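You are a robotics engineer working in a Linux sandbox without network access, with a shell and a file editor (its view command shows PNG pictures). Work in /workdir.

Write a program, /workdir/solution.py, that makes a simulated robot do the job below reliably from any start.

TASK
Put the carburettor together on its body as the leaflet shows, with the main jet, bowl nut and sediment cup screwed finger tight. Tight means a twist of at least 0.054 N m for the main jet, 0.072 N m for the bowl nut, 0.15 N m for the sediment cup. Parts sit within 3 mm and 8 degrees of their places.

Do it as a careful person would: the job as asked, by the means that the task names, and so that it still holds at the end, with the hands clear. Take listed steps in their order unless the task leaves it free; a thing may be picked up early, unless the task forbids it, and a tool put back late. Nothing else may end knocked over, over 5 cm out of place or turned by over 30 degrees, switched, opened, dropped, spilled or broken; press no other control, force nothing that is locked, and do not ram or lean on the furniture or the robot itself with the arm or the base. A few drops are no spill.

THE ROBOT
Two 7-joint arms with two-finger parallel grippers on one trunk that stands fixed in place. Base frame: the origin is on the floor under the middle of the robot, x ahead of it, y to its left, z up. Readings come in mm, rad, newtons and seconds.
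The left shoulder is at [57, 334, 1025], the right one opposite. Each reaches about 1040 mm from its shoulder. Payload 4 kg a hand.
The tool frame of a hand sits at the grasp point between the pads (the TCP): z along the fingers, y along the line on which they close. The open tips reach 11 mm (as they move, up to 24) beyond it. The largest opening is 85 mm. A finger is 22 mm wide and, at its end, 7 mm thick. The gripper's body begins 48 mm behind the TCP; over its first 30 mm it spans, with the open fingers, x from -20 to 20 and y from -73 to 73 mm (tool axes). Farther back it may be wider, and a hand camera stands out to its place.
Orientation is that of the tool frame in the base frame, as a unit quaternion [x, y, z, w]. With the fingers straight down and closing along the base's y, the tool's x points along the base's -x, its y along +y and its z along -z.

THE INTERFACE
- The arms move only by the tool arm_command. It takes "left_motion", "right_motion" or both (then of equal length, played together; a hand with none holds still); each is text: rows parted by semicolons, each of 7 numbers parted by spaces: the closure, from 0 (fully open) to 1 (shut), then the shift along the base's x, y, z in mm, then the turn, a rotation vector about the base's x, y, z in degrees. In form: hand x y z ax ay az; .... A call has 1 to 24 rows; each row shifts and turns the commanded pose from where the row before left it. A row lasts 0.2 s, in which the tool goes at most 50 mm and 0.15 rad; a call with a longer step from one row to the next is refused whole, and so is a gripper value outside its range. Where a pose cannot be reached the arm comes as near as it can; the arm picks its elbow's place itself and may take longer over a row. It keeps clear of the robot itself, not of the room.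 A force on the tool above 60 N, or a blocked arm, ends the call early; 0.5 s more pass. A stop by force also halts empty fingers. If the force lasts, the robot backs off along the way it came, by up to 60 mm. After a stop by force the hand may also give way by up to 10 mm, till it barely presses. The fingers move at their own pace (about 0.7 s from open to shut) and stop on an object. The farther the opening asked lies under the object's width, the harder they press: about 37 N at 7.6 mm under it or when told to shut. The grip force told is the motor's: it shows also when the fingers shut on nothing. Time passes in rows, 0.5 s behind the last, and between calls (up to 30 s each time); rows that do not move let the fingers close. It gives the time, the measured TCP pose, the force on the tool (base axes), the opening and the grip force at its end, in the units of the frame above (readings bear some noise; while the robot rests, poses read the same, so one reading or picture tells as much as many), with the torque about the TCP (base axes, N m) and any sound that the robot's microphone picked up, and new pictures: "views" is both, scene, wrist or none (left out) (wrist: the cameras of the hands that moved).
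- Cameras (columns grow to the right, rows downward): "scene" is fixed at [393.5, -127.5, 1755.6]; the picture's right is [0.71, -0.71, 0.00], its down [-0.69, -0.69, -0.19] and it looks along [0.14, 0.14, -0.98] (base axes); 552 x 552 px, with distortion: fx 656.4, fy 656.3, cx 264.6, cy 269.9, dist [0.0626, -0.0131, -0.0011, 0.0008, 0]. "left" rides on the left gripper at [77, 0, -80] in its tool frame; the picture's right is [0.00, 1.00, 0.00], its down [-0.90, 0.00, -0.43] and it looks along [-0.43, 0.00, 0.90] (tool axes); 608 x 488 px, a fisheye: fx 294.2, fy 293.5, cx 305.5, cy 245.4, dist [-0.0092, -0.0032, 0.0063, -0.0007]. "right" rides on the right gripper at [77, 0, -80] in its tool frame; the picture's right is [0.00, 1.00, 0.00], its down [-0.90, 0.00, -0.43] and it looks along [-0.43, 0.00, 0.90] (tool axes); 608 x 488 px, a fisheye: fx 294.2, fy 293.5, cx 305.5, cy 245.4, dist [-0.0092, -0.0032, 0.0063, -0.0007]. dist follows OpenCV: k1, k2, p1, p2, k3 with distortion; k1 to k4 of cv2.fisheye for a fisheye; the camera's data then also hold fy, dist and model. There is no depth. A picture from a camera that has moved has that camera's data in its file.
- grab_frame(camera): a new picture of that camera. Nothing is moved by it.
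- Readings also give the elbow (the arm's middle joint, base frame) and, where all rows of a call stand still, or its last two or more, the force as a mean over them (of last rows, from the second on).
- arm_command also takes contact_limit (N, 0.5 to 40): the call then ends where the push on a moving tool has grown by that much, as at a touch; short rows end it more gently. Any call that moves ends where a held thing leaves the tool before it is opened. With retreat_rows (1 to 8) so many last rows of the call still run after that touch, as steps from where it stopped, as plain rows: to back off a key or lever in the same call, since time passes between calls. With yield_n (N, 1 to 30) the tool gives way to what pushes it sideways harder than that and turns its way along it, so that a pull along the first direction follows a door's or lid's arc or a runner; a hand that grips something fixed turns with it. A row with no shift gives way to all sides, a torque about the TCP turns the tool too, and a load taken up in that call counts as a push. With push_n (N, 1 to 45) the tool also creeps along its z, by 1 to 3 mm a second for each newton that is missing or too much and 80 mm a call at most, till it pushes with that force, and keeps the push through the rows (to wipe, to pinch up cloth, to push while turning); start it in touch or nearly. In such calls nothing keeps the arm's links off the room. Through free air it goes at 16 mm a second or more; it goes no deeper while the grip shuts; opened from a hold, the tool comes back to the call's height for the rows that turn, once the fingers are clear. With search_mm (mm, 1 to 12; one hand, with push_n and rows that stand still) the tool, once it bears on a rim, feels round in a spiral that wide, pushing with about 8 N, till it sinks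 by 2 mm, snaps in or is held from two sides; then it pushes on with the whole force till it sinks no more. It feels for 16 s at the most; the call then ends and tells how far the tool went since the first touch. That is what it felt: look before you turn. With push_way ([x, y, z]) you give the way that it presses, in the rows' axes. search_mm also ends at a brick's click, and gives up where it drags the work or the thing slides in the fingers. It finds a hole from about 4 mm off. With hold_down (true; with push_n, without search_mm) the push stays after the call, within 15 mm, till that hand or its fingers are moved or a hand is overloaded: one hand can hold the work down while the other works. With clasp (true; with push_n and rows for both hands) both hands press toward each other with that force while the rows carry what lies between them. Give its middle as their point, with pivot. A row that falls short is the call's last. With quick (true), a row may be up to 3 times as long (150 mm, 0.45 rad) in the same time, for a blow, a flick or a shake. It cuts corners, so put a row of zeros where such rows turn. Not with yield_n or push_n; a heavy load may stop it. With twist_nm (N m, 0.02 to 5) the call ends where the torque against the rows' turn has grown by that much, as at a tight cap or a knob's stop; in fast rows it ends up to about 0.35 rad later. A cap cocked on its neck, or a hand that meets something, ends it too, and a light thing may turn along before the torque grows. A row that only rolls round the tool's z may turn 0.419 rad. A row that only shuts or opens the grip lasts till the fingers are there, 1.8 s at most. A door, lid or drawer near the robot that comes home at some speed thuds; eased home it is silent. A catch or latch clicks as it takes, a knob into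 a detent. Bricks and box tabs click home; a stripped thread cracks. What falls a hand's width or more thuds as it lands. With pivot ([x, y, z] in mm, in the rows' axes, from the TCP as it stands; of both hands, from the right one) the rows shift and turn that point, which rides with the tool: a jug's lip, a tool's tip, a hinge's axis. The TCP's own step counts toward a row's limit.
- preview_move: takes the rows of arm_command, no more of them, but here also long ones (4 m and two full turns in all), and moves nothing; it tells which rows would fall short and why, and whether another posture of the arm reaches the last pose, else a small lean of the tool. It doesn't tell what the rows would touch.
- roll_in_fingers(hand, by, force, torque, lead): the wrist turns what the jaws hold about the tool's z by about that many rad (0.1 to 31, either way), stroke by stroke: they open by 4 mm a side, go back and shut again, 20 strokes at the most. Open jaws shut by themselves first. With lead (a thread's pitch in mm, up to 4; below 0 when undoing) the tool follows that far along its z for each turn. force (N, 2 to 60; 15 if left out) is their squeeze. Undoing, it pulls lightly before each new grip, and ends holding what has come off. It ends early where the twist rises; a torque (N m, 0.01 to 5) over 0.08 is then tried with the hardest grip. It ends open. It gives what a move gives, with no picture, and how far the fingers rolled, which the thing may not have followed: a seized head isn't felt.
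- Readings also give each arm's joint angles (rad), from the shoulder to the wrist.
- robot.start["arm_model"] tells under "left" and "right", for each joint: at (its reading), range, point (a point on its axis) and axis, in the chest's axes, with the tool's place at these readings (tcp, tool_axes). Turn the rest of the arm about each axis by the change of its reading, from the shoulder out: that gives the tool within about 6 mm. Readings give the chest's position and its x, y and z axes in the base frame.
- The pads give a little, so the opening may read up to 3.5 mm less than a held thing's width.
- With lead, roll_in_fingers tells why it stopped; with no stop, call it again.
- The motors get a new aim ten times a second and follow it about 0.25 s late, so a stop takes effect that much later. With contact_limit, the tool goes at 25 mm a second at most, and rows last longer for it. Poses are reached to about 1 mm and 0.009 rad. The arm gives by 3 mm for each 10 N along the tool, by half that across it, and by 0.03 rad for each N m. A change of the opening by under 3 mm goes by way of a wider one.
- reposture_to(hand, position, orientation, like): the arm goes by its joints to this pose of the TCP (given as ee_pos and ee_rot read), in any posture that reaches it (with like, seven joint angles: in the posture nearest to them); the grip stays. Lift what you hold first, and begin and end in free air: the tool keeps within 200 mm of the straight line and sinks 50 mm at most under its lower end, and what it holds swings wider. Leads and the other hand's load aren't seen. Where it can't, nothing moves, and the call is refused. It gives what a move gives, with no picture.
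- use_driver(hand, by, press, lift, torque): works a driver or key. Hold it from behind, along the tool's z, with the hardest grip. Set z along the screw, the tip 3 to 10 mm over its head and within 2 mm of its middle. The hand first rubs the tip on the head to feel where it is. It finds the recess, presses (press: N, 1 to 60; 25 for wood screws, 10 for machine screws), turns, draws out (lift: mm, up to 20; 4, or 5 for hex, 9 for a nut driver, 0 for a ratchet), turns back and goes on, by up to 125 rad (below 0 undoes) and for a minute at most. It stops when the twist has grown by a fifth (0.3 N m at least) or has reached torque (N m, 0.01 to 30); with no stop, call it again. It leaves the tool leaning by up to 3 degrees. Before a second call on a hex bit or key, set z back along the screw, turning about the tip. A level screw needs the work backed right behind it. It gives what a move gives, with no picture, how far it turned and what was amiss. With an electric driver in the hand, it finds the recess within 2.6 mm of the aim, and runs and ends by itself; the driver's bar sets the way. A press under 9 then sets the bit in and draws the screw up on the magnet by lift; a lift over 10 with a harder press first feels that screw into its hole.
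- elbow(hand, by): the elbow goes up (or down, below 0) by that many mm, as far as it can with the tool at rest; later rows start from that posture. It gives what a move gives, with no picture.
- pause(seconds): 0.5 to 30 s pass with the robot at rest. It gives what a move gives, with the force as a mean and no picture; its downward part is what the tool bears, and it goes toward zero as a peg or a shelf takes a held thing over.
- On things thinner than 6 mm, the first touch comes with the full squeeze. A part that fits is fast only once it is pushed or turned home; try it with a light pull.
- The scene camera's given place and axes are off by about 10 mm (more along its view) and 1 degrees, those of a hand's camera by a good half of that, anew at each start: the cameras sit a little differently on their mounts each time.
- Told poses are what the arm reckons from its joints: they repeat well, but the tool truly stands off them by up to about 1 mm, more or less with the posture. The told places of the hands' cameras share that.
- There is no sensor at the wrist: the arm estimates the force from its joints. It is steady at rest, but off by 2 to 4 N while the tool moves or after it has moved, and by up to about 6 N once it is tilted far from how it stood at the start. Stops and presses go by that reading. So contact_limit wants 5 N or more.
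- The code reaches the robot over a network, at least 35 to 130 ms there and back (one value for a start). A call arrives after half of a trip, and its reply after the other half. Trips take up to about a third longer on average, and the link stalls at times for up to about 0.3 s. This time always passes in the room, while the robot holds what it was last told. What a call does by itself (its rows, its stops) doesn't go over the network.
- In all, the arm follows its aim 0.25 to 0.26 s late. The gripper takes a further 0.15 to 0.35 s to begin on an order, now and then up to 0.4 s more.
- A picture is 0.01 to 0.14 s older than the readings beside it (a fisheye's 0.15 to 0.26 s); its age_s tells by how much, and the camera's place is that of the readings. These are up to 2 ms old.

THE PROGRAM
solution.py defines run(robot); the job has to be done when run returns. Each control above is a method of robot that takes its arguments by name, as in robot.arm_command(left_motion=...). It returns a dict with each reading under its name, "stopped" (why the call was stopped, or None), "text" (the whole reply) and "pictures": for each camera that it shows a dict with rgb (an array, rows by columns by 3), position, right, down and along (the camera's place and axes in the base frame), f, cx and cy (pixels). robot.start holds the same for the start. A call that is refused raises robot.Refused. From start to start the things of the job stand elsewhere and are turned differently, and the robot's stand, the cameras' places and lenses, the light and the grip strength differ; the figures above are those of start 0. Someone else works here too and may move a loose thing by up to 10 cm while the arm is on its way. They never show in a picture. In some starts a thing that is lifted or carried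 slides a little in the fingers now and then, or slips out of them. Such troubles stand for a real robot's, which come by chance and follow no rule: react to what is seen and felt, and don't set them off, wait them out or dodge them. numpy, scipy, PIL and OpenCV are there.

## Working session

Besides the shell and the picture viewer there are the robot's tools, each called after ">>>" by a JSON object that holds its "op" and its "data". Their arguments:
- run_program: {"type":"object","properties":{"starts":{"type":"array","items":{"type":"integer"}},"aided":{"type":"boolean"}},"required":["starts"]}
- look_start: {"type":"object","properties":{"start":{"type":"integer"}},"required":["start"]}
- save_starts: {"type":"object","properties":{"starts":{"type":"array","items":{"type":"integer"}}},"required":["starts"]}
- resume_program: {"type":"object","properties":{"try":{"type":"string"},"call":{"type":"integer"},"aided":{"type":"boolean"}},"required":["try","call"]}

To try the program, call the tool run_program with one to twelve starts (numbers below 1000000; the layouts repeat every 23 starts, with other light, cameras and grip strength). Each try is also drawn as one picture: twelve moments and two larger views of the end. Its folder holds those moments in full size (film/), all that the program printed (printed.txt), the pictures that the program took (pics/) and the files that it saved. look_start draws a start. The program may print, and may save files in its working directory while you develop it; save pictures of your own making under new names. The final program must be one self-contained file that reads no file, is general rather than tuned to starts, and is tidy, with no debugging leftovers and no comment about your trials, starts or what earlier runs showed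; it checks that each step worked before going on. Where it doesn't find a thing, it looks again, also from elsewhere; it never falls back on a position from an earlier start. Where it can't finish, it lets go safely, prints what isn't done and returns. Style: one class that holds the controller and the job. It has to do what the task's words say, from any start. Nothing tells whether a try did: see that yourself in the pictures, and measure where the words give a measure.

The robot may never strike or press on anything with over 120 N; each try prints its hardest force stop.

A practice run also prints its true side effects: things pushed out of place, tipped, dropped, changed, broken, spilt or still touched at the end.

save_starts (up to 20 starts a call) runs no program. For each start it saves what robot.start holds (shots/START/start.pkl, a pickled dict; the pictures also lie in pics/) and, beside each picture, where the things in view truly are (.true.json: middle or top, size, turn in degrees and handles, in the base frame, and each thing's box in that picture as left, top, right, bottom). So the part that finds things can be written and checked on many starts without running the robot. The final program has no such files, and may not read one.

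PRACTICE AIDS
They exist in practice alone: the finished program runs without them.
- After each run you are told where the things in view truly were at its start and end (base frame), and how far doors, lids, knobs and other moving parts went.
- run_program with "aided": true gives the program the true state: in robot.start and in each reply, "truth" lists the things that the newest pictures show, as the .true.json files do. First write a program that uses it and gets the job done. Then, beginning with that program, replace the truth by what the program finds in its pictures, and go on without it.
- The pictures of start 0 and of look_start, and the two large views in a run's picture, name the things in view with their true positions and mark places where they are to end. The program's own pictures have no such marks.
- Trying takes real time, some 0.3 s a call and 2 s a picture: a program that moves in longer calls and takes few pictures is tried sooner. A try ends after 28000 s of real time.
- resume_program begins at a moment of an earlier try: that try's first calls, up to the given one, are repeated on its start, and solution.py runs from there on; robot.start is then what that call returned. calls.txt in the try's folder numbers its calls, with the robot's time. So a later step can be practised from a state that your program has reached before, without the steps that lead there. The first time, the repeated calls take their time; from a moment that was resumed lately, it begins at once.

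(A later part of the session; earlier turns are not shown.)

```bash
cd /workdir && cat src/c_vision.py src/d_head.py src/e_motion.py
```

```text
def new_view(picture, tcp, axes, gap):
    """A hand picture with its edge and colour maps, both relative to the table's grey."""
    rgb = cv2.GaussianBlur(picture['rgb'].astype(np.float32), (0, 0), .7) + 4
    pixels = rgb[20:330:4, 90:520:4].reshape(-1, 3)
    pixels = pixels[(pixels[:, 1] > 50) & (pixels[:, 1] < 210)]
    tints = np.log(pixels[:, [0, 2]] / pixels[:, 1:2])
    tint = np.zeros(2)
    for spread in .25, .15, .1, .06:
        distance = np.linalg.norm(tints - tint, axis=1)
        plain = distance <= max(spread, np.percentile(distance, 5))
        tint = np.median(tints[plain], axis=0)
    rgb /= np.median(pixels[plain], axis=0)
    across, down = (cv2.Sobel(rgb, -1, *order) / 8 for order in ((1, 0), (0, 1)))
    red, green, blue = np.log(rgb).transpose(2, 0, 1)
    low, high = hand_boxes(gap)
    boxes = [np.r_[side * np.eye(3), -side * np.eye(3)] for side in (np.ones(3), np.array([1, -1, 1]))]
    hand = Record(hulls=[(planes, np.r_[b, -a] + .6) for planes in boxes for a, b in zip(low[:4], high[:4])],
                  radius=110)
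    return Record(
        slopes=np.dstack([(a * b).mean(2) for a, b in ((across, across), (across, down), (down, down))]),
        colours=np.dstack([red - green, blue - green, green]),
        told=Rotation.from_matrix(np.transpose([picture[k] for k in ('right', 'down', 'along')])).as_matrix(),
        focal=np.array([picture['f'], picture['fy']]), centre=np.array([picture['cx'], picture['cy']]),
        distortion=np.r_[picture['dist'][::-1], 1], hand=placed(hand, tcp, axes))


def mounted(view, mount):
    """The view from a camera that sits at mount: its place from the TCP and its turn, in told axes."""
    return Record(**{**vars(view), 'eye': view.hand.origin + view.told @ mount[:3],
                     'facing': view.told @ turn(mount[3:])})


def project(view, points):
    local = (points - view.eye) @ view.facing
    aside = np.hypot(local[..., :1], local[..., 1:2]) + 1e-9
    angle = np.minimum(np.arctan2(aside, local[..., 2:]), 1.3)
    return local[..., :2] / aside * angle * np.polyval(view.distortion, angle ** 2) * view.focal + view.centre


def rays(view, pixels):
    plane = (pixels - view.centre) / view.focal
    bent = np.linalg.norm(plane, axis=1, keepdims=True) + 1e-9
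    angle = bent / np.polyval(view.distortion, bent ** 2)
    return np.c_[plane / bent * np.sin(angle), np.cos(angle)] @ view.facing.T


def sample(image, pixels):
    """The image's values at an array of pixels with two leading axes."""
    return cv2.remap(image, pixels.astype(np.float32), None, cv2.INTER_LINEAR, borderMode=cv2.BORDER_REPLICATE)


def hidden(eye, points, things):
    """Which points lie behind or in one of the things, as seen from the eye."""
    behind = np.zeros(len(points), bool)
    for thing in things:
        start = in_thing(thing, points)
        way = in_thing(thing, eye) - start
        nearest = start + way * (-(start * way).sum(1) / (way * way).sum(1)).clip(0, 1)[:, None]
        near = ~behind & ((nearest * nearest).sum(1) < thing.shape.radius ** 2)
        start, way = start[near], way[near]
        for normals, reaches in thing.shape.hulls if len(way) else ():
            rate = way @ normals.T + 1e-9
            crossing = (reaches - .15 - start @ normals.T) / rate
            behind[near] |= np.where(rate < 0, crossing, 0).max(1).clip(0) < np.where(rate > 0, crossing, 1).min(1)
    return behind


def in_sight(view, points, things):
    """Which points the picture shows, neither behind the hand nor behind one of the things."""
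    pixels = project(view, points)
    inside = (np.linalg.norm((pixels - view.centre) / view.focal, axis=1) < 1) & (abs(pixels - MIDDLE) < MIDDLE - 6).all(1)
    return inside & ~hidden(view.eye, points, [view.hand, *things])


def shown(thing, view, others, count):
    """Evenly spread samples of the edges and of the faces that the view shows of a thing."""
    eye = in_thing(thing, view.eye)
    edges, faces = thing.shape.edges, thing.shape.faces
    sight = unit(eye - edges[:, :3])
    one, other = (edges[:, 6:9] * sight).sum(1), (edges[:, 9:12] * sight).sum(1)
    sharp = (edges[:, 6:9] * edges[:, 9:12]).sum(1) < .9
    drawn = (one * other < 0) | sharp & (one + other > 0)
    lengths = drawn * edges[:, 12] * np.linalg.norm(np.cross(sight, edges[:, 3:6]), axis=1)
    areas = faces[:, 7] * (faces[:, 3:6] * unit(eye - faces[:, :3])).sum(1).clip(0) * (faces[:, 6] != ANY)
    materials = faces[:, 6].astype(int)
    areas /= np.sqrt(np.bincount(materials, areas) + .01 * areas.sum())[materials]
    kept = []
    for samples, weights in (edges, lengths), (faces, areas):
        sums = np.cumsum(weights)
        samples = samples[np.searchsorted(sums, (np.arange(count) + .5) / count * sums[-1])]
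        kept.append(samples[in_sight(view, in_world(thing, samples[:, :3]), [thing, *others])])
    return kept


def edge_normals(thing, view, edges):
    """Where edge samples lie in the picture, and the directions across them."""
    pixels = project(view, in_world(thing, edges[:, :3]))
    along = unit(project(view, in_world(thing, edges[:, :3] + .05 * edges[:, 3:6])) - pixels)
    return pixels, along[:, ::-1] * [1, -1]


def edge_slopes(view, pixels, normals):
    """The picture's slope across and along edges with these normals."""
    xx, xy, yy = np.moveaxis(sample(view.slopes, pixels), -1, 0)
    x, y = normals.T
    across = xx * x * x + 2 * xy * x * y + yy * y * y
    return np.sqrt(across.clip(0)), np.sqrt((xx + yy - across).clip(0))


def colour_match(colours, materials):
    """From 1 for the colour of each material down to -1 for another; the table's own grey tells nothing."""
    def like(known):
        return 1 / (1 + (((colours - known[..., :3]) / known[..., 3:]) ** 2).sum(-1) ** 2 / 40)
    not_wood = 1 - .7 * like(COLOURS[WOOD]) * (materials == BRASS)
    return like(COLOURS[materials]) * not_wood * (2 - like(TABLE_COLOUR)) - 1


def cleared(view, things):
    """The view without the edges that these things account for."""
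    known = np.zeros(view.slopes.shape[:2], np.uint8)
    for thing in things:
        pixels = project(view, in_world(thing, shown(thing, view, things, 900)[0][:, :3])).round().astype(int)
        known[pixels[:, 1], pixels[:, 0]] = 1
    known = cv2.dilate(known, cv2.getStructuringElement(cv2.MORPH_ELLIPSE, (7, 7)))
    return Record(**{**vars(view), 'slopes': view.slopes * (1 - known[..., None])})


def scores(thing, views, others=(), shifts=np.zeros((1, 3)), count=90):
    """How well the thing's edges and colours agree with the views, at each of the shifts."""
    total, weights = np.zeros((2, len(shifts))), 1e-9
    for view in views:
        edges, faces = shown(thing, view, others, count)
        if min(len(edges), len(faces)) < count / 8:
            continue
        pixels = project(view, in_world(thing, edges[:, :3]) + shifts[:, None])
        across, along = edge_slopes(view, pixels, edge_normals(thing, view, edges)[1])
        colours = sample(view.colours, project(view, in_world(thing, faces[:, :3]) + shifts[:, None]))
        weight = len(edges) / np.linalg.norm(view.eye - thing.origin) ** 2
        total[0] += weight * (across / (across + FAINT) - along / (along + FAINT)).mean(1)
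        total[1] += weight * COLOUR_WEIGHT * colour_match(colours, faces[:, 6].astype(int)).mean(1)
        weights += weight * (.85 + .15 * count / len(edges))
    return total / weights


def matches(thing, view, others, reach, count):
    """For the thing's edge samples, the edges in the picture within reach pixels."""
    edges = shown(thing, view, others, count)[0]
    if len(edges) < 5:
        return []
    pixels, normals = edge_normals(thing, view, edges)
    offsets = np.arange(-reach - .5, reach + .6, .5)
    across, along = edge_slopes(view, pixels + offsets[:, None, None] * normals, normals)
    before, here, after = across[:-3], across[1:-2], across[2:-1]
    merit = (across / (across + FAINT) - along / (along + FAINT))[1:-2] * (here > before) * (here >= after)
    best = (merit / (1 + (offsets[1:-2, None] / reach) ** 2)).argmax(0)
    column = np.arange(len(edges))
    left, top, right = (across[np.clip(best + k, 0, len(offsets) - 1), column] for k in (-1, 1, 3))
    offset = offsets[best + 1] + (.5 * (right - left) / (2 * top - left - right + 1e-9)).clip(-.5, .5)
    return [Record(view=view, points=edges[:, :3], normals=normals,
                   pixels=pixels + offset[:, None] * normals, weights=merit[best, column].clip(0))]


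def shifted(thing, change, frame=np.eye(3)):
    """The thing after a shift and a turn that are given in the frame's axes."""
    return placed(thing.shape, thing.origin + frame @ change[:3], turn(frame @ change[3:6]) @ thing.axes)


def solve(residuals, weights, slack, spread, change=None):
    """The change of some values, each within about its slack, that best cancels the residuals."""
    change = np.zeros(len(slack)) if change is None else change
    free = np.diag(slack)[np.flatnonzero(slack)]
    scaled = np.linalg.lstsq(free.T, change, rcond=None)[0]
    for _ in range(4):
        misses = residuals(scaled @ free)
        rates = np.array([residuals(scaled @ free + 1e-4 * row) - misses for row in free]) * 1e4
        trust = weights / (1 + (misses / spread) ** 2)
        scaled -= np.linalg.solve((rates * trust) @ rates.T + np.eye(len(free)), rates @ (trust * misses) + scaled)
    return scaled @ free


def misses(thing, found, mount=None):
    """By how many pixels the thing's edges miss those that were found."""
    return np.concatenate([
        ((project(m.view if mount is None else mounted(m.view, mount), in_world(thing, m.points)) - m.pixels)
         * m.normals).sum(1) for m in found])


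def refine(thing, views, others, slack, reaches=(4, 2.5, 1.5), count=250, frame=np.eye(3)):
    """The thing shifted and turned, within the six slacks, so that its edges fit the views."""
    change = np.zeros(6)
    for reach in reaches:
        found = [m for view in views for m in matches(shifted(thing, change, frame), view, others, reach, count)]
        if found:
            change = solve(lambda x: misses(shifted(thing, x, frame), found),
                           np.concatenate([m.weights for m in found]), slack, reach / 3, change)
    return shifted(thing, change, frame)


def merit(thing, views, others=(), shifts=np.zeros((1, 3)), count=200):
    return scores(thing, views, others, shifts, count).sum(0)


def search(starts, views, others, span, keep=3):
    """The merit of the best fit to the views, and that fit, from starts shifted level by up to span."""
    scale = max(view.focal[0] / np.linalg.norm(view.eye - starts[0].origin) for view in views)
    step = np.clip(2.2 / scale, span / 10, span / 3)
    shifts = grid(span, span, 0, step=step)
    options = []
    for thing in starts:
        merits = merit(thing, views, others, shifts, 60)
        options.append((merits.max(), placed(thing.shape, thing.origin + shifts[merits.argmax()], thing.axes)))
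    reaches = np.geomspace(max(4, 2 * step * scale), 1.5, 4)
    fits = []
    for _, thing in sorted(options, key=lambda option: -option[0])[:keep]:
        askew = round(tilt(thing)) % 90 > 0
        fit = refine(thing, views, others, [step, step, .1 + askew, 8 * askew, 8 * askew, 8], reaches, 150)
        fits.append((merit(fit, views, others)[0] - DOUBT * (int(tilt(thing) > 1) + askew), fit))
    return best_of(fits)


def best_of(options):
    return max(options, key=lambda option: option[0])


def spots(shape, views, height, others, count):
    """The likeliest places, at this height, for a thing of this shape's colours and size."""
    areas = np.bincount(shape.faces[:, 6].astype(int), shape.faces[:, 7], ANY + 1)[:ANY]
    size = np.sqrt(areas.sum() / 6)
    found = []
    for view in views:
        blur = max(2.5, .35 * size * view.focal[0] / (view.eye[2] - height))
        evidence = np.max([colour_match(view.colours, m) for m in np.flatnonzero(areas > .1 * areas.sum())], 0)
        evidence = (evidence + .7).clip(0, 1.2)
        if size < 30:
            slopes = view.slopes * (evidence / (view.slopes[..., 0] + view.slopes[..., 2] + 2 * FAINT ** 2))[..., None]
            xx, xy, yy = cv2.GaussianBlur(slopes, (0, 0), blur).transpose(2, 0, 1)
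            evidence = xx + yy - np.hypot(xx - yy, 2 * xy)
        else:
            evidence = cv2.GaussianBlur(evidence, (0, 0), blur)
        rows, columns = np.nonzero((evidence == cv2.dilate(evidence, np.ones((7, 7)))) & (evidence > .03))
        sights = rays(view, np.c_[columns, rows])
        points = view.eye + sights * ((height - view.eye[2]) / np.minimum(sights[:, 2:], -.01))
        free = in_sight(view, points - 12 * sights, others) & (sights[:, 2] < -.45)
        free &= ~hidden(view.eye, points + 15 * sights, [other for other in others if other.shape is LEAFLET])
        found += zip(evidence[rows, columns][free], points[free])
    if not found:
        return []
    strengths, points = map(np.array, zip(*found))
    strengths /= np.sqrt(1 + sum(in_sight(view, points + 10 * Z, others) for view in views))
    near = np.linalg.norm(points[:, None] - points, axis=2) < 6 + size / 3
    best = []
    while len(best) < count and strengths.any():
        group = near[(near @ strengths).argmax()] * strengths
        best.append(group @ points / group.sum())
        strengths = strengths * (np.linalg.norm(points - best[-1], axis=1) > 8 + size / 2) * (group == 0)
    return best


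def calibrate(body, views, mount, rise=20):
    """The body's place, at most about rise higher or lower, and the camera's mount, from views of the body."""
    found = []
    for view in views:
        view = [mounted(view, mount)]
        shifts = grid(16, 16, 0, step=1.)
        own = placed(BODY, body.origin + shifts[merit(body, view, (), shifts).argmax()], body.axes)
        own = refine(own, view, (), [5, 5, 10, 1, 1, 3], (5, 3, 2), 600)
        found += matches(own, view[0], (), 2, 600)
    slack = [20, 20, rise, 0, 0, 5, 6, 6, 6, 1, 1, 1]
    change = None
    for spread in 10, 3, 1, .5, .5:
        change = solve(lambda x: misses(shifted(body, x), found, mount + x[6:]),
                       np.concatenate([m.weights for m in found]), slack, spread, change)
        if spread <= 1:
            found = [m for view in views
                     for m in matches(shifted(body, change), mounted(view, mount + change[6:]), (), 2, 1200)]
    return shifted(body, change), mount + change[6:]


LEAST_RADIUS, MOST_ROLL = 262, 160
CAMERA = np.array([77, 0, -80])
PARKED = np.array([200, 70, 175])
# Ways from pose to pose: so far drawn in, so far raised, and whether the hand is set upright.
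DETOURS = [(inward, upward, upright) for inward, upward in (
    (0, 0), (0, 40), (0, 80), (70, 40), (70, 100), (140, 100), (70, 200), (140, 300)) for upright in (0, 1)]
# Where a part may lie, on the body and on the table: the height, the sides in the body's axes, and
# how many spots are tried there. Then places from which to look the table over.
SEARCH_LEVELS = (95, (-35, 35, -35, 35), 1), (65, (-35, 85, -35, 35), 2), (10, (-475, 510, -220, 270), 8)
STATIONS = [(337, -60), (207, -60), (17, -100), (-173, -60), (-303, -60)]
MORE_STATIONS = [(-300, 130), (330, 130), (-420, 20), (450, 20), (-110, -150), (140, -150), (-200, 200), (230, 200)]
# Merits from which a fit is worth a closer look, is believed, and is beyond doubt.
POSSIBLE, LIKELY, SURE = .12, .2, .36
PLAY, HOVER, TRIES = 11, 22, 5
LEANS = *range(-35, -10, 5), *range(-10, 11, 2), *range(15, 66, 5)


class Mishap(Exception):
    """Something went wrong that another try may mend."""


class Assembly:
    """The robot's controller and the job."""

    def __init__(self, robot):
        self.robot = robot
        self.state = {}
        self.note(robot.start)
        arm = robot.start['arm_model']['right']
        joints = np.array(arm['point'])
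        self.shoulder = np.r_[joints[0, :2], joints[1, 2]] + robot.start['chest position']
        self.links = np.linalg.norm(joints[[3, 5]] - joints[[1, 3]], axis=1)
        self.hand_length = np.linalg.norm(arm['tcp'] - joints[5])
        self.closure = 0.
        self.table = 740.
        self.mount = None
        self.things = {}
        self.failures = []
        self.handled = set()
        self.held = self.grip = None

    # ---- the arm ----

    def note(self, reply):
        self.state.update(reply)
        self.tcp = np.array(self.state['right_ee_pos'])
        self.axes = Rotation.from_quat(self.state['right_ee_rot']).as_matrix()
        self.gap = self.state['right_finger_gap']
        return self.state['stopped']

    def send(self, steps, **options):
        """Plays rows of shifts and turns; returns why they were stopped, or None."""
        rows = [' '.join(f'{value:.4f}' for value in (self.closure, *step)) for step in steps]
        for first in range(0, len(rows), 24):
            motion = ';'.join(rows[first:first + 24])
            if self.note(self.robot.arm_command(right_motion=motion, **options)):
                break
        if self.held is not None and (self.gap < PARTS[self.held].width - 3.5 or 'left' in (self.state['stopped'] or '')):
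            name = self.held
            self.let_go()
            self.things[name].origin[2] = self.table + 10
            raise Mishap('it slipped out of the fingers')
        return self.state['stopped']

    def let_go(self):
        """Notes the held part as loose, where it is now."""
        self.things[self.held] = carried(self.grip, self.tcp, self.axes)
        self.held = self.grip = None

    def open_to(self, gap):
        self.closure = float(np.clip(1 - gap / 85, 0, 1))
        self.send([np.zeros(6)])

    def move(self, tcp, axes=None, pace=20, **options):
        """A straight move, at most pace mm a row."""
        step = np.r_[tcp - self.tcp, np.zeros(3) if axes is None else turn_between(self.axes, axes)]
        count = int(max(np.linalg.norm(step[:3]) / pace, np.linalg.norm(step[3:]) / 8)) + 1
        return self.send([step / count] * count, **options)

    def feel_to(self, tcp, axes=None):
        """A slow move that ends at a touch; returns how far short it ended."""
        self.move(tcp, axes, pace=2, contact_limit=6)
        return np.linalg.norm(tcp - self.tcp)

    def steer(self, tcp, axes, point, within):
        """Takes a pose so that this point in the tool's axes is within so many mm, closer than shifts alone can."""
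        for _ in range(14):
            lever = self.axes @ point
            shift = tcp - self.tcp
            miss = (shift + axes @ point - lever) * [1, 1, 0]
            if np.linalg.norm(miss) < within and abs(shift[2]) < .7:
                return
            if np.linalg.norm(shift[:2]) > .8 or abs(shift[2]) > .7:
                step = np.r_[.7 * shift, 0, 0, 0]
            elif np.linalg.norm(turn_between(self.axes, axes)[:2]) > 1.5:
                step = np.r_[miss, turn_between(self.axes, axes) / 2]
            else:
                step = np.r_[0, 0, 0, np.degrees(.8 * np.cross(lever, miss)[:2] / (lever @ lever)), 0]
            self.send([step])

    def polar(self, tcp, axes):
        """A pose as the wrist's radius and azimuth about the shoulder, height, roll and lean."""
        wrist = tcp - self.hand_length * axes[:, 2] - self.shoulder
        heading, lean = heading_and_lean(axes)
        return np.array([np.hypot(*wrist[:2]), bearing(wrist), tcp[2], wrap(heading - bearing(wrist)), lean])

    def cartesian(self, radius, azimuth, height, roll, lean):
        """The inverse of polar, with the radius kept to what the arm can do."""
        axes = hand_axes(azimuth + roll, lean)
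        rise = height - self.hand_length * axes[2, 2] - self.shoulder[2]
        radius = np.clip(radius, LEAST_RADIUS, np.sqrt((self.links.sum() - 4) ** 2 - rise ** 2))
        wrist = self.shoulder + turn(azimuth * Z) @ [radius, 0, rise]
        return wrist + self.hand_length * axes[:, 2], axes

    def posture(self, tcp, axes):
        """The joint angles for a pose, with the elbow at its highest."""
        wrist = tcp - self.hand_length * axes[:, 2] - self.shoulder
        upper, fore, span = *self.links, np.linalg.norm(wrist)
        bend = np.arccos(np.clip((span ** 2 - upper ** 2 - fore ** 2) / (2 * upper * fore), -1, 1))
        pitch = np.arccos(wrist[2] / span) - np.arctan2(fore * np.sin(bend), upper + fore * np.cos(bend))
        azimuth = np.arctan2(wrist[1], wrist[0])
        forearm = Rotation.from_euler('ZY', [azimuth, pitch + bend]).as_matrix()
        swing, flex, roll = Rotation.from_matrix(forearm.T @ axes * [-1, -1, 1]).as_euler('ZYZ')
        return np.array([azimuth, pitch, 0, bend, -swing, flex, -roll])

    def reachable(self, tcp, axes, most_roll=MOST_ROLL):
        """Whether the arm can take the pose with its wrist neither straight nor at a stop."""
        place = self.polar(tcp, axes)
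        span = np.linalg.norm(tcp - self.hand_length * axes[:, 2] - self.shoulder)
        swing, flex, roll = np.degrees(self.posture(tcp, axes)[4:])
        return (place[0] > LEAST_RADIUS - .1 and span < self.links.sum() - 3.9 and 11 < flex < 113
                and abs(swing) < 110 and max(abs(roll), abs(place[3])) <= most_roll)

    def least_lean(self, point):
        """The least lean with which the fingertips reach a point in the body's axes."""
        body = self.things['body']
        attitudes = [hand_axes(bearing(body.axes[:, 1]), lean) for lean in range(15)]
        return np.argmax([self.reachable(in_world(body, point) - fingertip(0) * axes[:, 2], axes) for axes in attitudes])

    def others(self, name=None):
        return [thing for key, thing in self.things.items() if key not in (name, self.held)]

    def obstacles(self, name=None):
        """Points on the surfaces of all known things but this one and the held one."""
        return np.vstack([np.zeros((1, 3))] + [in_world(thing, thing.shape.points) for thing in self.others(name)])

    def room(self, tcp, axes, gap, points, grip=None):
        """The least distance from the hand, and a thing in its grip, to the points."""
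        local = (points - tcp) @ axes
        low, high = hand_boxes(gap)
        mirrored = np.c_[local[:, 0], abs(local[:, 1]), local[:, 2]]
        boxes = [(mirrored, *box) for box in zip(low, high, MARGINS)]
        if grip is not None:
            load = in_world(grip, grip.shape.points)
            boxes.append((local, load.min(0), load.max(0), 0))
        squares = [(np.maximum(np.maximum(low - cloud, cloud - high), 0) ** 2).sum(1) for cloud, low, high, _ in boxes]
        return min(np.sqrt(square.min()) - box[3] for square, box in zip(squares, boxes))

    def over_table(self, tcp, axes, gap):
        """The least height of the hand over the table."""
        low, high = hand_boxes(gap)
        low[:, 1] = -high[:, 1]
        return tcp[2] - self.table + (np.minimum(low * axes[2], high * axes[2]).sum(1) - MARGINS).min()

    def travel(self, tcp, axes):
        """Goes to a pose in free air, round or over whatever is in the way."""
        start, end = self.polar(self.tcp, self.axes), self.polar(tcp, axes)
        wrist = np.degrees(self.state['right_joint angles'][6])
        start[3] = wrist + wrap(start[3] - wrist)
        points = self.obstacles()[::5]
        span = np.linalg.norm(tcp - self.tcp) / 20 + abs(end - start)[3:].max() / 8
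        routes = []
        for inward, upward, upright in DETOURS:
            shares = np.linspace(0, 1, int(span + (inward + upward) / 10) + 4)
            bulge = np.minimum(1, 5 * np.minimum(shares, 1 - shares))
            ahead = np.clip(1.2 * shares - .1, 0, 1) if upward else shares
            places = start + np.outer(ahead, end - start) + np.outer(bulge, [-inward, 0, upward, 0, 0])
            places[:, 4] -= upright * bulge * places[:, 4].clip(0)
            route = [self.cartesian(*place) for place in places]
            rooms = np.array([self.room(*pose, self.gap, points, self.grip) for pose in route])
            wanted = np.minimum(22, np.minimum(rooms[0] + 100 * shares, rooms[-1] + 100 * (1 - shares)))
            awkward = sum(not self.reachable(*pose, 180) for pose in route[1:-1])
            routes.append(((rooms - wanted).min() - 2 * min(awkward, 5), route))
            if routes[-1][0] > -2:
                break
        poses = [(self.tcp, self.axes)] + max(routes, key=lambda option: option[0])[1][1:]
        steps = np.array([np.r_[b[0] - a[0], turn_between(a[1], b[1])] for a, b in zip(poses, poses[1:])])
        if self.send(paced(steps, 45 if self.held is None else 30)):
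            raise Mishap('the hand was stopped on its way')
        self.raise_elbow()

    def raise_elbow(self):
        highest = self.shoulder[2] + self.links[0] * np.cos(self.posture(self.tcp, self.axes)[1])
        droop = highest - self.state['right_elbow'][2]
        if droop > 30:
            self.note(self.robot.elbow(hand='right', by=droop - 5))

    def viewpoint(self, target, roll=0, lean=-10, back=75, aside=0, name=None):
        """The free pose nearest to the wished one whose fingers point at the target, with nothing between."""
        options = []
        for extra in 0, 25, 50, 100, 200:
            for turned in range(-150, 151, 15):
                for leaned in range(-30, 61, 10):
                    axes = hand_axes(bearing(target - self.shoulder) + turned, leaned)
                    wished = target - axes @ [0, aside, back + extra]
                    cost = abs(turned - roll) / 3 + abs(leaned - lean) + extra
                    options.append((cost, wished, axes))
        points, others = self.obstacles()[::5], self.others(name)
        best = np.inf, None
        for cost, wished, axes in sorted(options, key=lambda option: option[0]):
            if cost >= best[0]:
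                break
            pose = self.cartesian(*self.polar(wished, axes))
            cost += 1.5 * np.linalg.norm(pose[0] - wished)
            if cost < best[0] and self.over_table(*pose, self.gap) > 25 and self.reachable(*pose):
                if name is not None:
                    cost += 60 * hidden(pose[0] + pose[1] @ CAMERA, target + grid(3, 3, 3, step=3), others).mean()
                if cost < best[0] and self.room(*pose, self.gap, points) > 12:
                    best = cost, pose
        if best[1] is None:
            raise Mishap('the hand cannot look there')
        return best[1]

    def park_left_hand(self):
        start = np.array(self.state['left_ee_pos'])
        shoulder = self.shoulder * [1, -1, 1]
        swing = wrap(bearing(PARKED) - bearing(start - shoulder))
        step = np.r_[shoulder + PARKED - start, 0, 0, swing] / 20
        row = ' '.join(f'{value:.3f}' for value in (0, *step))
        self.note(self.robot.arm_command(left_motion=';'.join([row] * 20)))
```

```bash
cd /workdir && cat src/f_finding.py
```

```text
    # ---- finding things ----

    def picture(self):
        self.note(self.robot.pause(seconds=.5))
        picture = self.robot.grab_frame(camera='right')['pictures']['right']
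        view = new_view(picture, self.tcp, self.axes, self.gap)
        if self.mount is None:
            self.mount = np.r_[(picture['position'] - self.tcp) @ view.told, 0, 0, 0]
        return mounted(view, self.mount)

    def look(self, target, *wish, **options):
        self.travel(*self.viewpoint(target, *wish, **options))
        return self.picture()

    def look_over(self, station):
        return self.look(in_world(self.things['body'], [*station, 0]), lean=10, back=150)

    def spot_body(self, views):
        """The merit of the body's best fit to the views, and that fit."""
        attitudes = [turn(way * Z) for way in range(0, 360, 15)]
        return best_of([(0, None)] + [
            search([placed(BODY, point - axes @ [17, 0, 6], axes) for axes in attitudes], views, [], 50, 5)
            for point in spots(PLATE, views, self.table + 6, [], 4)])

    def spot_leaflet(self, views):
        """The merit of the best fit of the leaflet, which stands behind the body, and that fit."""
        body = self.things['body']
        starts = [placed(LEAFLET, in_world(body, [x, 95, 0]), body.axes) for x in range(-180, 181, 60)]
        return search([search(starts, views, [body], 60, 4)[1]], views, [body], 15)

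    def find_body(self):
        """Finds the body and the leaflet from high above: first anywhere, then from in front of them."""
        height = self.table + 320
        self.move(np.r_[self.tcp[:2], max(self.tcp[2], height)])
        for azimuth, lean in (5, 20), (-35, 20), (45, 20), (20, 35), (-20, 35), (0, 0):
            self.travel(*self.cartesian(330, azimuth, height, 0, lean))
            worth, body = self.spot_body([self.picture()])
            if worth > LIKELY:
                away = (body.origin - self.shoulder)[:2]
                self.travel(*self.cartesian(np.linalg.norm(away) - 250, bearing(away), height, 0, 25))
                views = [self.picture()]
                worth, body = self.spot_body(views)
            if worth > LIKELY:
                self.things['body'] = body
                self.things['leaflet'] = self.spot_leaflet(views)[1]
                return
        raise Mishap('the body is not to be seen')

    def survey(self):
        """Learns where the camera sits on the hand, how high the body stands and where all things are."""
        middle = in_world(self.things['body'], [17, 0, 55])
        views = [self.look(middle, roll, lean, 85, aside) for roll, lean, aside in (
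            (0, 10, 0), (-75, 30, 45), (-150, -10, -20), (0, -20, -55), (75, 30, -45), (150, -10, 20))]
        body, mount = calibrate(self.things['body'], views, self.mount)
        if merit(body, [mounted(view, mount) for view in views])[0] < LIKELY:
            raise Mishap('the body does not look as it should')
        self.things['body'], self.mount = body, mount
        self.touch_post()
        self.open_to(85)
        views += [self.look_over(station) for station in STATIONS]
        body, self.mount = calibrate(self.things['body'], views, self.mount, rise=0)
        views = [mounted(view, self.mount) for view in views]
        self.things = {'body': body}
        self.things['leaflet'] = self.spot_leaflet(views)[1]
        for name in SHAPES:
            self.guess(name, views)

    def touch_post(self):
        """Feels the height of the body's post with the shut fingers."""
        body = self.things['body']
        axes = hand_axes(bearing(body.axes[:, 1]), self.least_lean([0, 4, 100]))
        tcp = in_world(body, [0, -5, 80]) - axes @ [-9, 0, fingertip(0)]
        self.open_to(0)
        self.travel(tcp + 15 * Z, axes)
        self.move(tcp + 5 * Z, axes)
        self.feel_to(tcp - 5 * Z, axes)
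        self.note(self.robot.pause(seconds=.5))
        rise = self.tcp[2] - tcp[2]
        if abs(rise) < 4:
            body.origin[2] += rise
        self.table = body.origin[2]
        self.move(tcp + 25 * Z)

    def levels(self, name, point, reach):
        """The heights of the table and of what else could bear a part near the point."""
        heights = [self.table]
        for other in self.others(name) if name in PARTS else ():
            faces = other.shape.faces
            faces = faces[(faces[:, 3:6] @ other.axes[2] > .95) & (faces[:, 6] != ANY)]
            tops = in_world(other, faces[:, :3])
            near = np.linalg.norm(tops[:, :2] - point[:2], axis=1) < reach
            for height in np.unique(tops[near, 2].round(1)):
                if faces[near & (abs(tops[:, 2] - height) < .5), 7].sum() > 50:
                    heights.append(height)
        return heights

    def fit(self, name, point, views, span):
        """The merit of the best fit of a thing near the point, in any way it can rest, and that fit."""
        shape, others = SHAPES[name], self.others(name)
        views = sorted(views, key=lambda view: np.linalg.norm(view.eye - point)
                       + 500 * (not in_sight(view, point[None] + 10 * Z, others)[0]))[:3]
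        fits = []
        holder = self.things.get(HOLDERS[name][0]) if name in HOLDERS else None
        if holder is not None and np.linalg.norm(in_thing(holder, point) - HOLDERS[name][1]) < span:
            home = in_world(holder, HOLDERS[name][1])
            fits.append(search([placed(shape, home, holder.axes @ turn(way * Z)) for way in (0, 90)], views, others, 4))
            if fits[0][0] > LIKELY:
                return fits[0]
        views = [cleared(view, others) for view in views]
        levels = self.levels(name, point, min(shape.radius, 20) + span / 2)
        spacing = 10 if np.linalg.norm(views[0].eye - point) < 200 else 20
        props = self.obstacles(name)
        props = props[np.linalg.norm(props - point, axis=1) < shape.radius + span]
        for fall in 0, *FALLS.get(name, ()):
            leaning = 0 < fall < 60
            if fall % 180 and (best_of(fits)[0] > SURE or leaning and not len(props)):
                continue
            starts = [resting(shape, point, level, turn(way * Z) @ turn(fall * Y)) for level in levels
                      for way in range(0, 360 if fall % 180 else PERIODS.get(name, 1), spacing)]
            worth, thing = search(starts, views, others, span, 5)
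            afloat = leaning and KDTree(props).query(in_world(thing, shape.points))[0].min() > 2.5
            unlikely = fall == 180 and name not in self.handled
            fits.append((worth - afloat - 2 * sunk(thing, others) - 4 * DOUBT * unlikely, thing))
        if name not in PARTS:
            starts = [shifted(fits[0][1], np.r_[0, 0, 0, (half + way) * Z]) for half in (0, 180) for way in range(-12, 13, 4)]
            fits.append(search(starts, views, others, 15, 5))
        return best_of(fits)

    def guesses(self, name, views, wrong=(), on_body=False):
        """Where the views may show a thing, the likeliest first, but for places known to be wrong."""
        shape, others = SHAPES[name], self.others(name)
        plain = [cleared(view, others) for view in views]
        points = []
        home = name in HOLDERS and HOLDERS[name][0] in self.things
        if home:
            points.append(in_world(self.things[HOLDERS[name][0]], HOLDERS[name][1]))
        for height, (left, right, front, back), count in SEARCH_LEVELS[0 if on_body else -1:]:
            found = np.reshape(spots(shape, plain, self.table + height, others, 20), (-1, 3))
            points += [point for point, (x, y, _) in zip(found, in_thing(self.things['body'], found))
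                       if left < x < right and front < y < back
                       and all(np.linalg.norm(point - other) > 12 for other in wrong)][:count]
        fits = []
        for point in points:
            fits.append(self.fit(name, point, views, max(12, .4 * shape.radius)))
            if fits[-1][0] > (LIKELY if home else SURE + .2 * (name not in PARTS)):
                return [fits[-1][1]]
        return [thing for worth, thing in sorted(fits, key=lambda fit: -fit[0])
                if worth > POSSIBLE and all(np.linalg.norm(thing.origin - other) > 6 for other in wrong)]

    def guess(self, name, views):
        """Notes a thing at the likeliest place that the views show, if there is any."""
        for thing in self.guesses(name, views)[:1]:
            self.things[name] = thing

    def look_closely(self, name, guess):
        """Looks at a guess from two sides and notes the part if it is there; returns the views."""
        roll = self.polar(self.tcp, self.axes)[3]
        views = [self.look(guess.origin, side * np.copysign(40, roll), -5, 70, name=name) for side in (1, -1)]
        if name in HOLDERS:
            self.refit(HOLDERS[name][0], views)
        fits, others = [self.fit(name, guess.origin, views, 10)], self.others(name)
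        for start in guess, fits[0][1]:
            askew = refine(start, views, others, [2, 2, 2, 6, 6, 6])
            fits.append((merit(askew, views, others)[0] - 4 * DOUBT - 2 * sunk(askew, others), askew))
        worth, thing = best_of(fits)
        if worth > LIKELY:
            self.things[name] = thing
        return views

    def refit(self, name, views):
        """Brings a holder up to date, or looks for it anew if the views do not show it where it was."""
        thing = self.things.pop(name, None)
        worth, thing = (0, None) if thing is None else search([thing], views, self.others(), 4)
        if worth > SURE:
            self.things[name] = thing
        else:
            self.guess(name, views)
            if name not in self.things and thing is not None:
                self.things[name] = thing

    def locate(self, name):
        """Finds a part where it was last seen, else near there, else anywhere on the table."""
        self.open_to(max(self.gap, 60))
        wrong = [place for place in self.failures if (np.linalg.norm(self.failures - place, axis=1) < 8).sum() > 1]
        guesses = [self.things.pop(name)] if name in self.things else []
        stations, views = MORE_STATIONS + STATIONS, []
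        for last in guesses:
            near = in_thing(self.things['body'], last.origin)[:2]
            stations = [near] + sorted(stations, key=lambda station: np.linalg.norm(station - near))
        for station in *stations, None:
            for guess in guesses:
                if all(np.linalg.norm(guess.origin - place) > 6 for place in wrong):
                    views += self.look_closely(name, guess)
                    if name in self.things:
                        return
                    wrong.append(guess.origin)
            if station is not None:
                views = views[-2:] + [self.look_over(station)]
                if name in HOLDERS and HOLDERS[name][0] not in self.things:
                    self.guess(HOLDERS[name][0], views)
                guesses = self.guesses(name, views, wrong, on_body=True)[:2]
        raise Mishap('it is not to be found')
```

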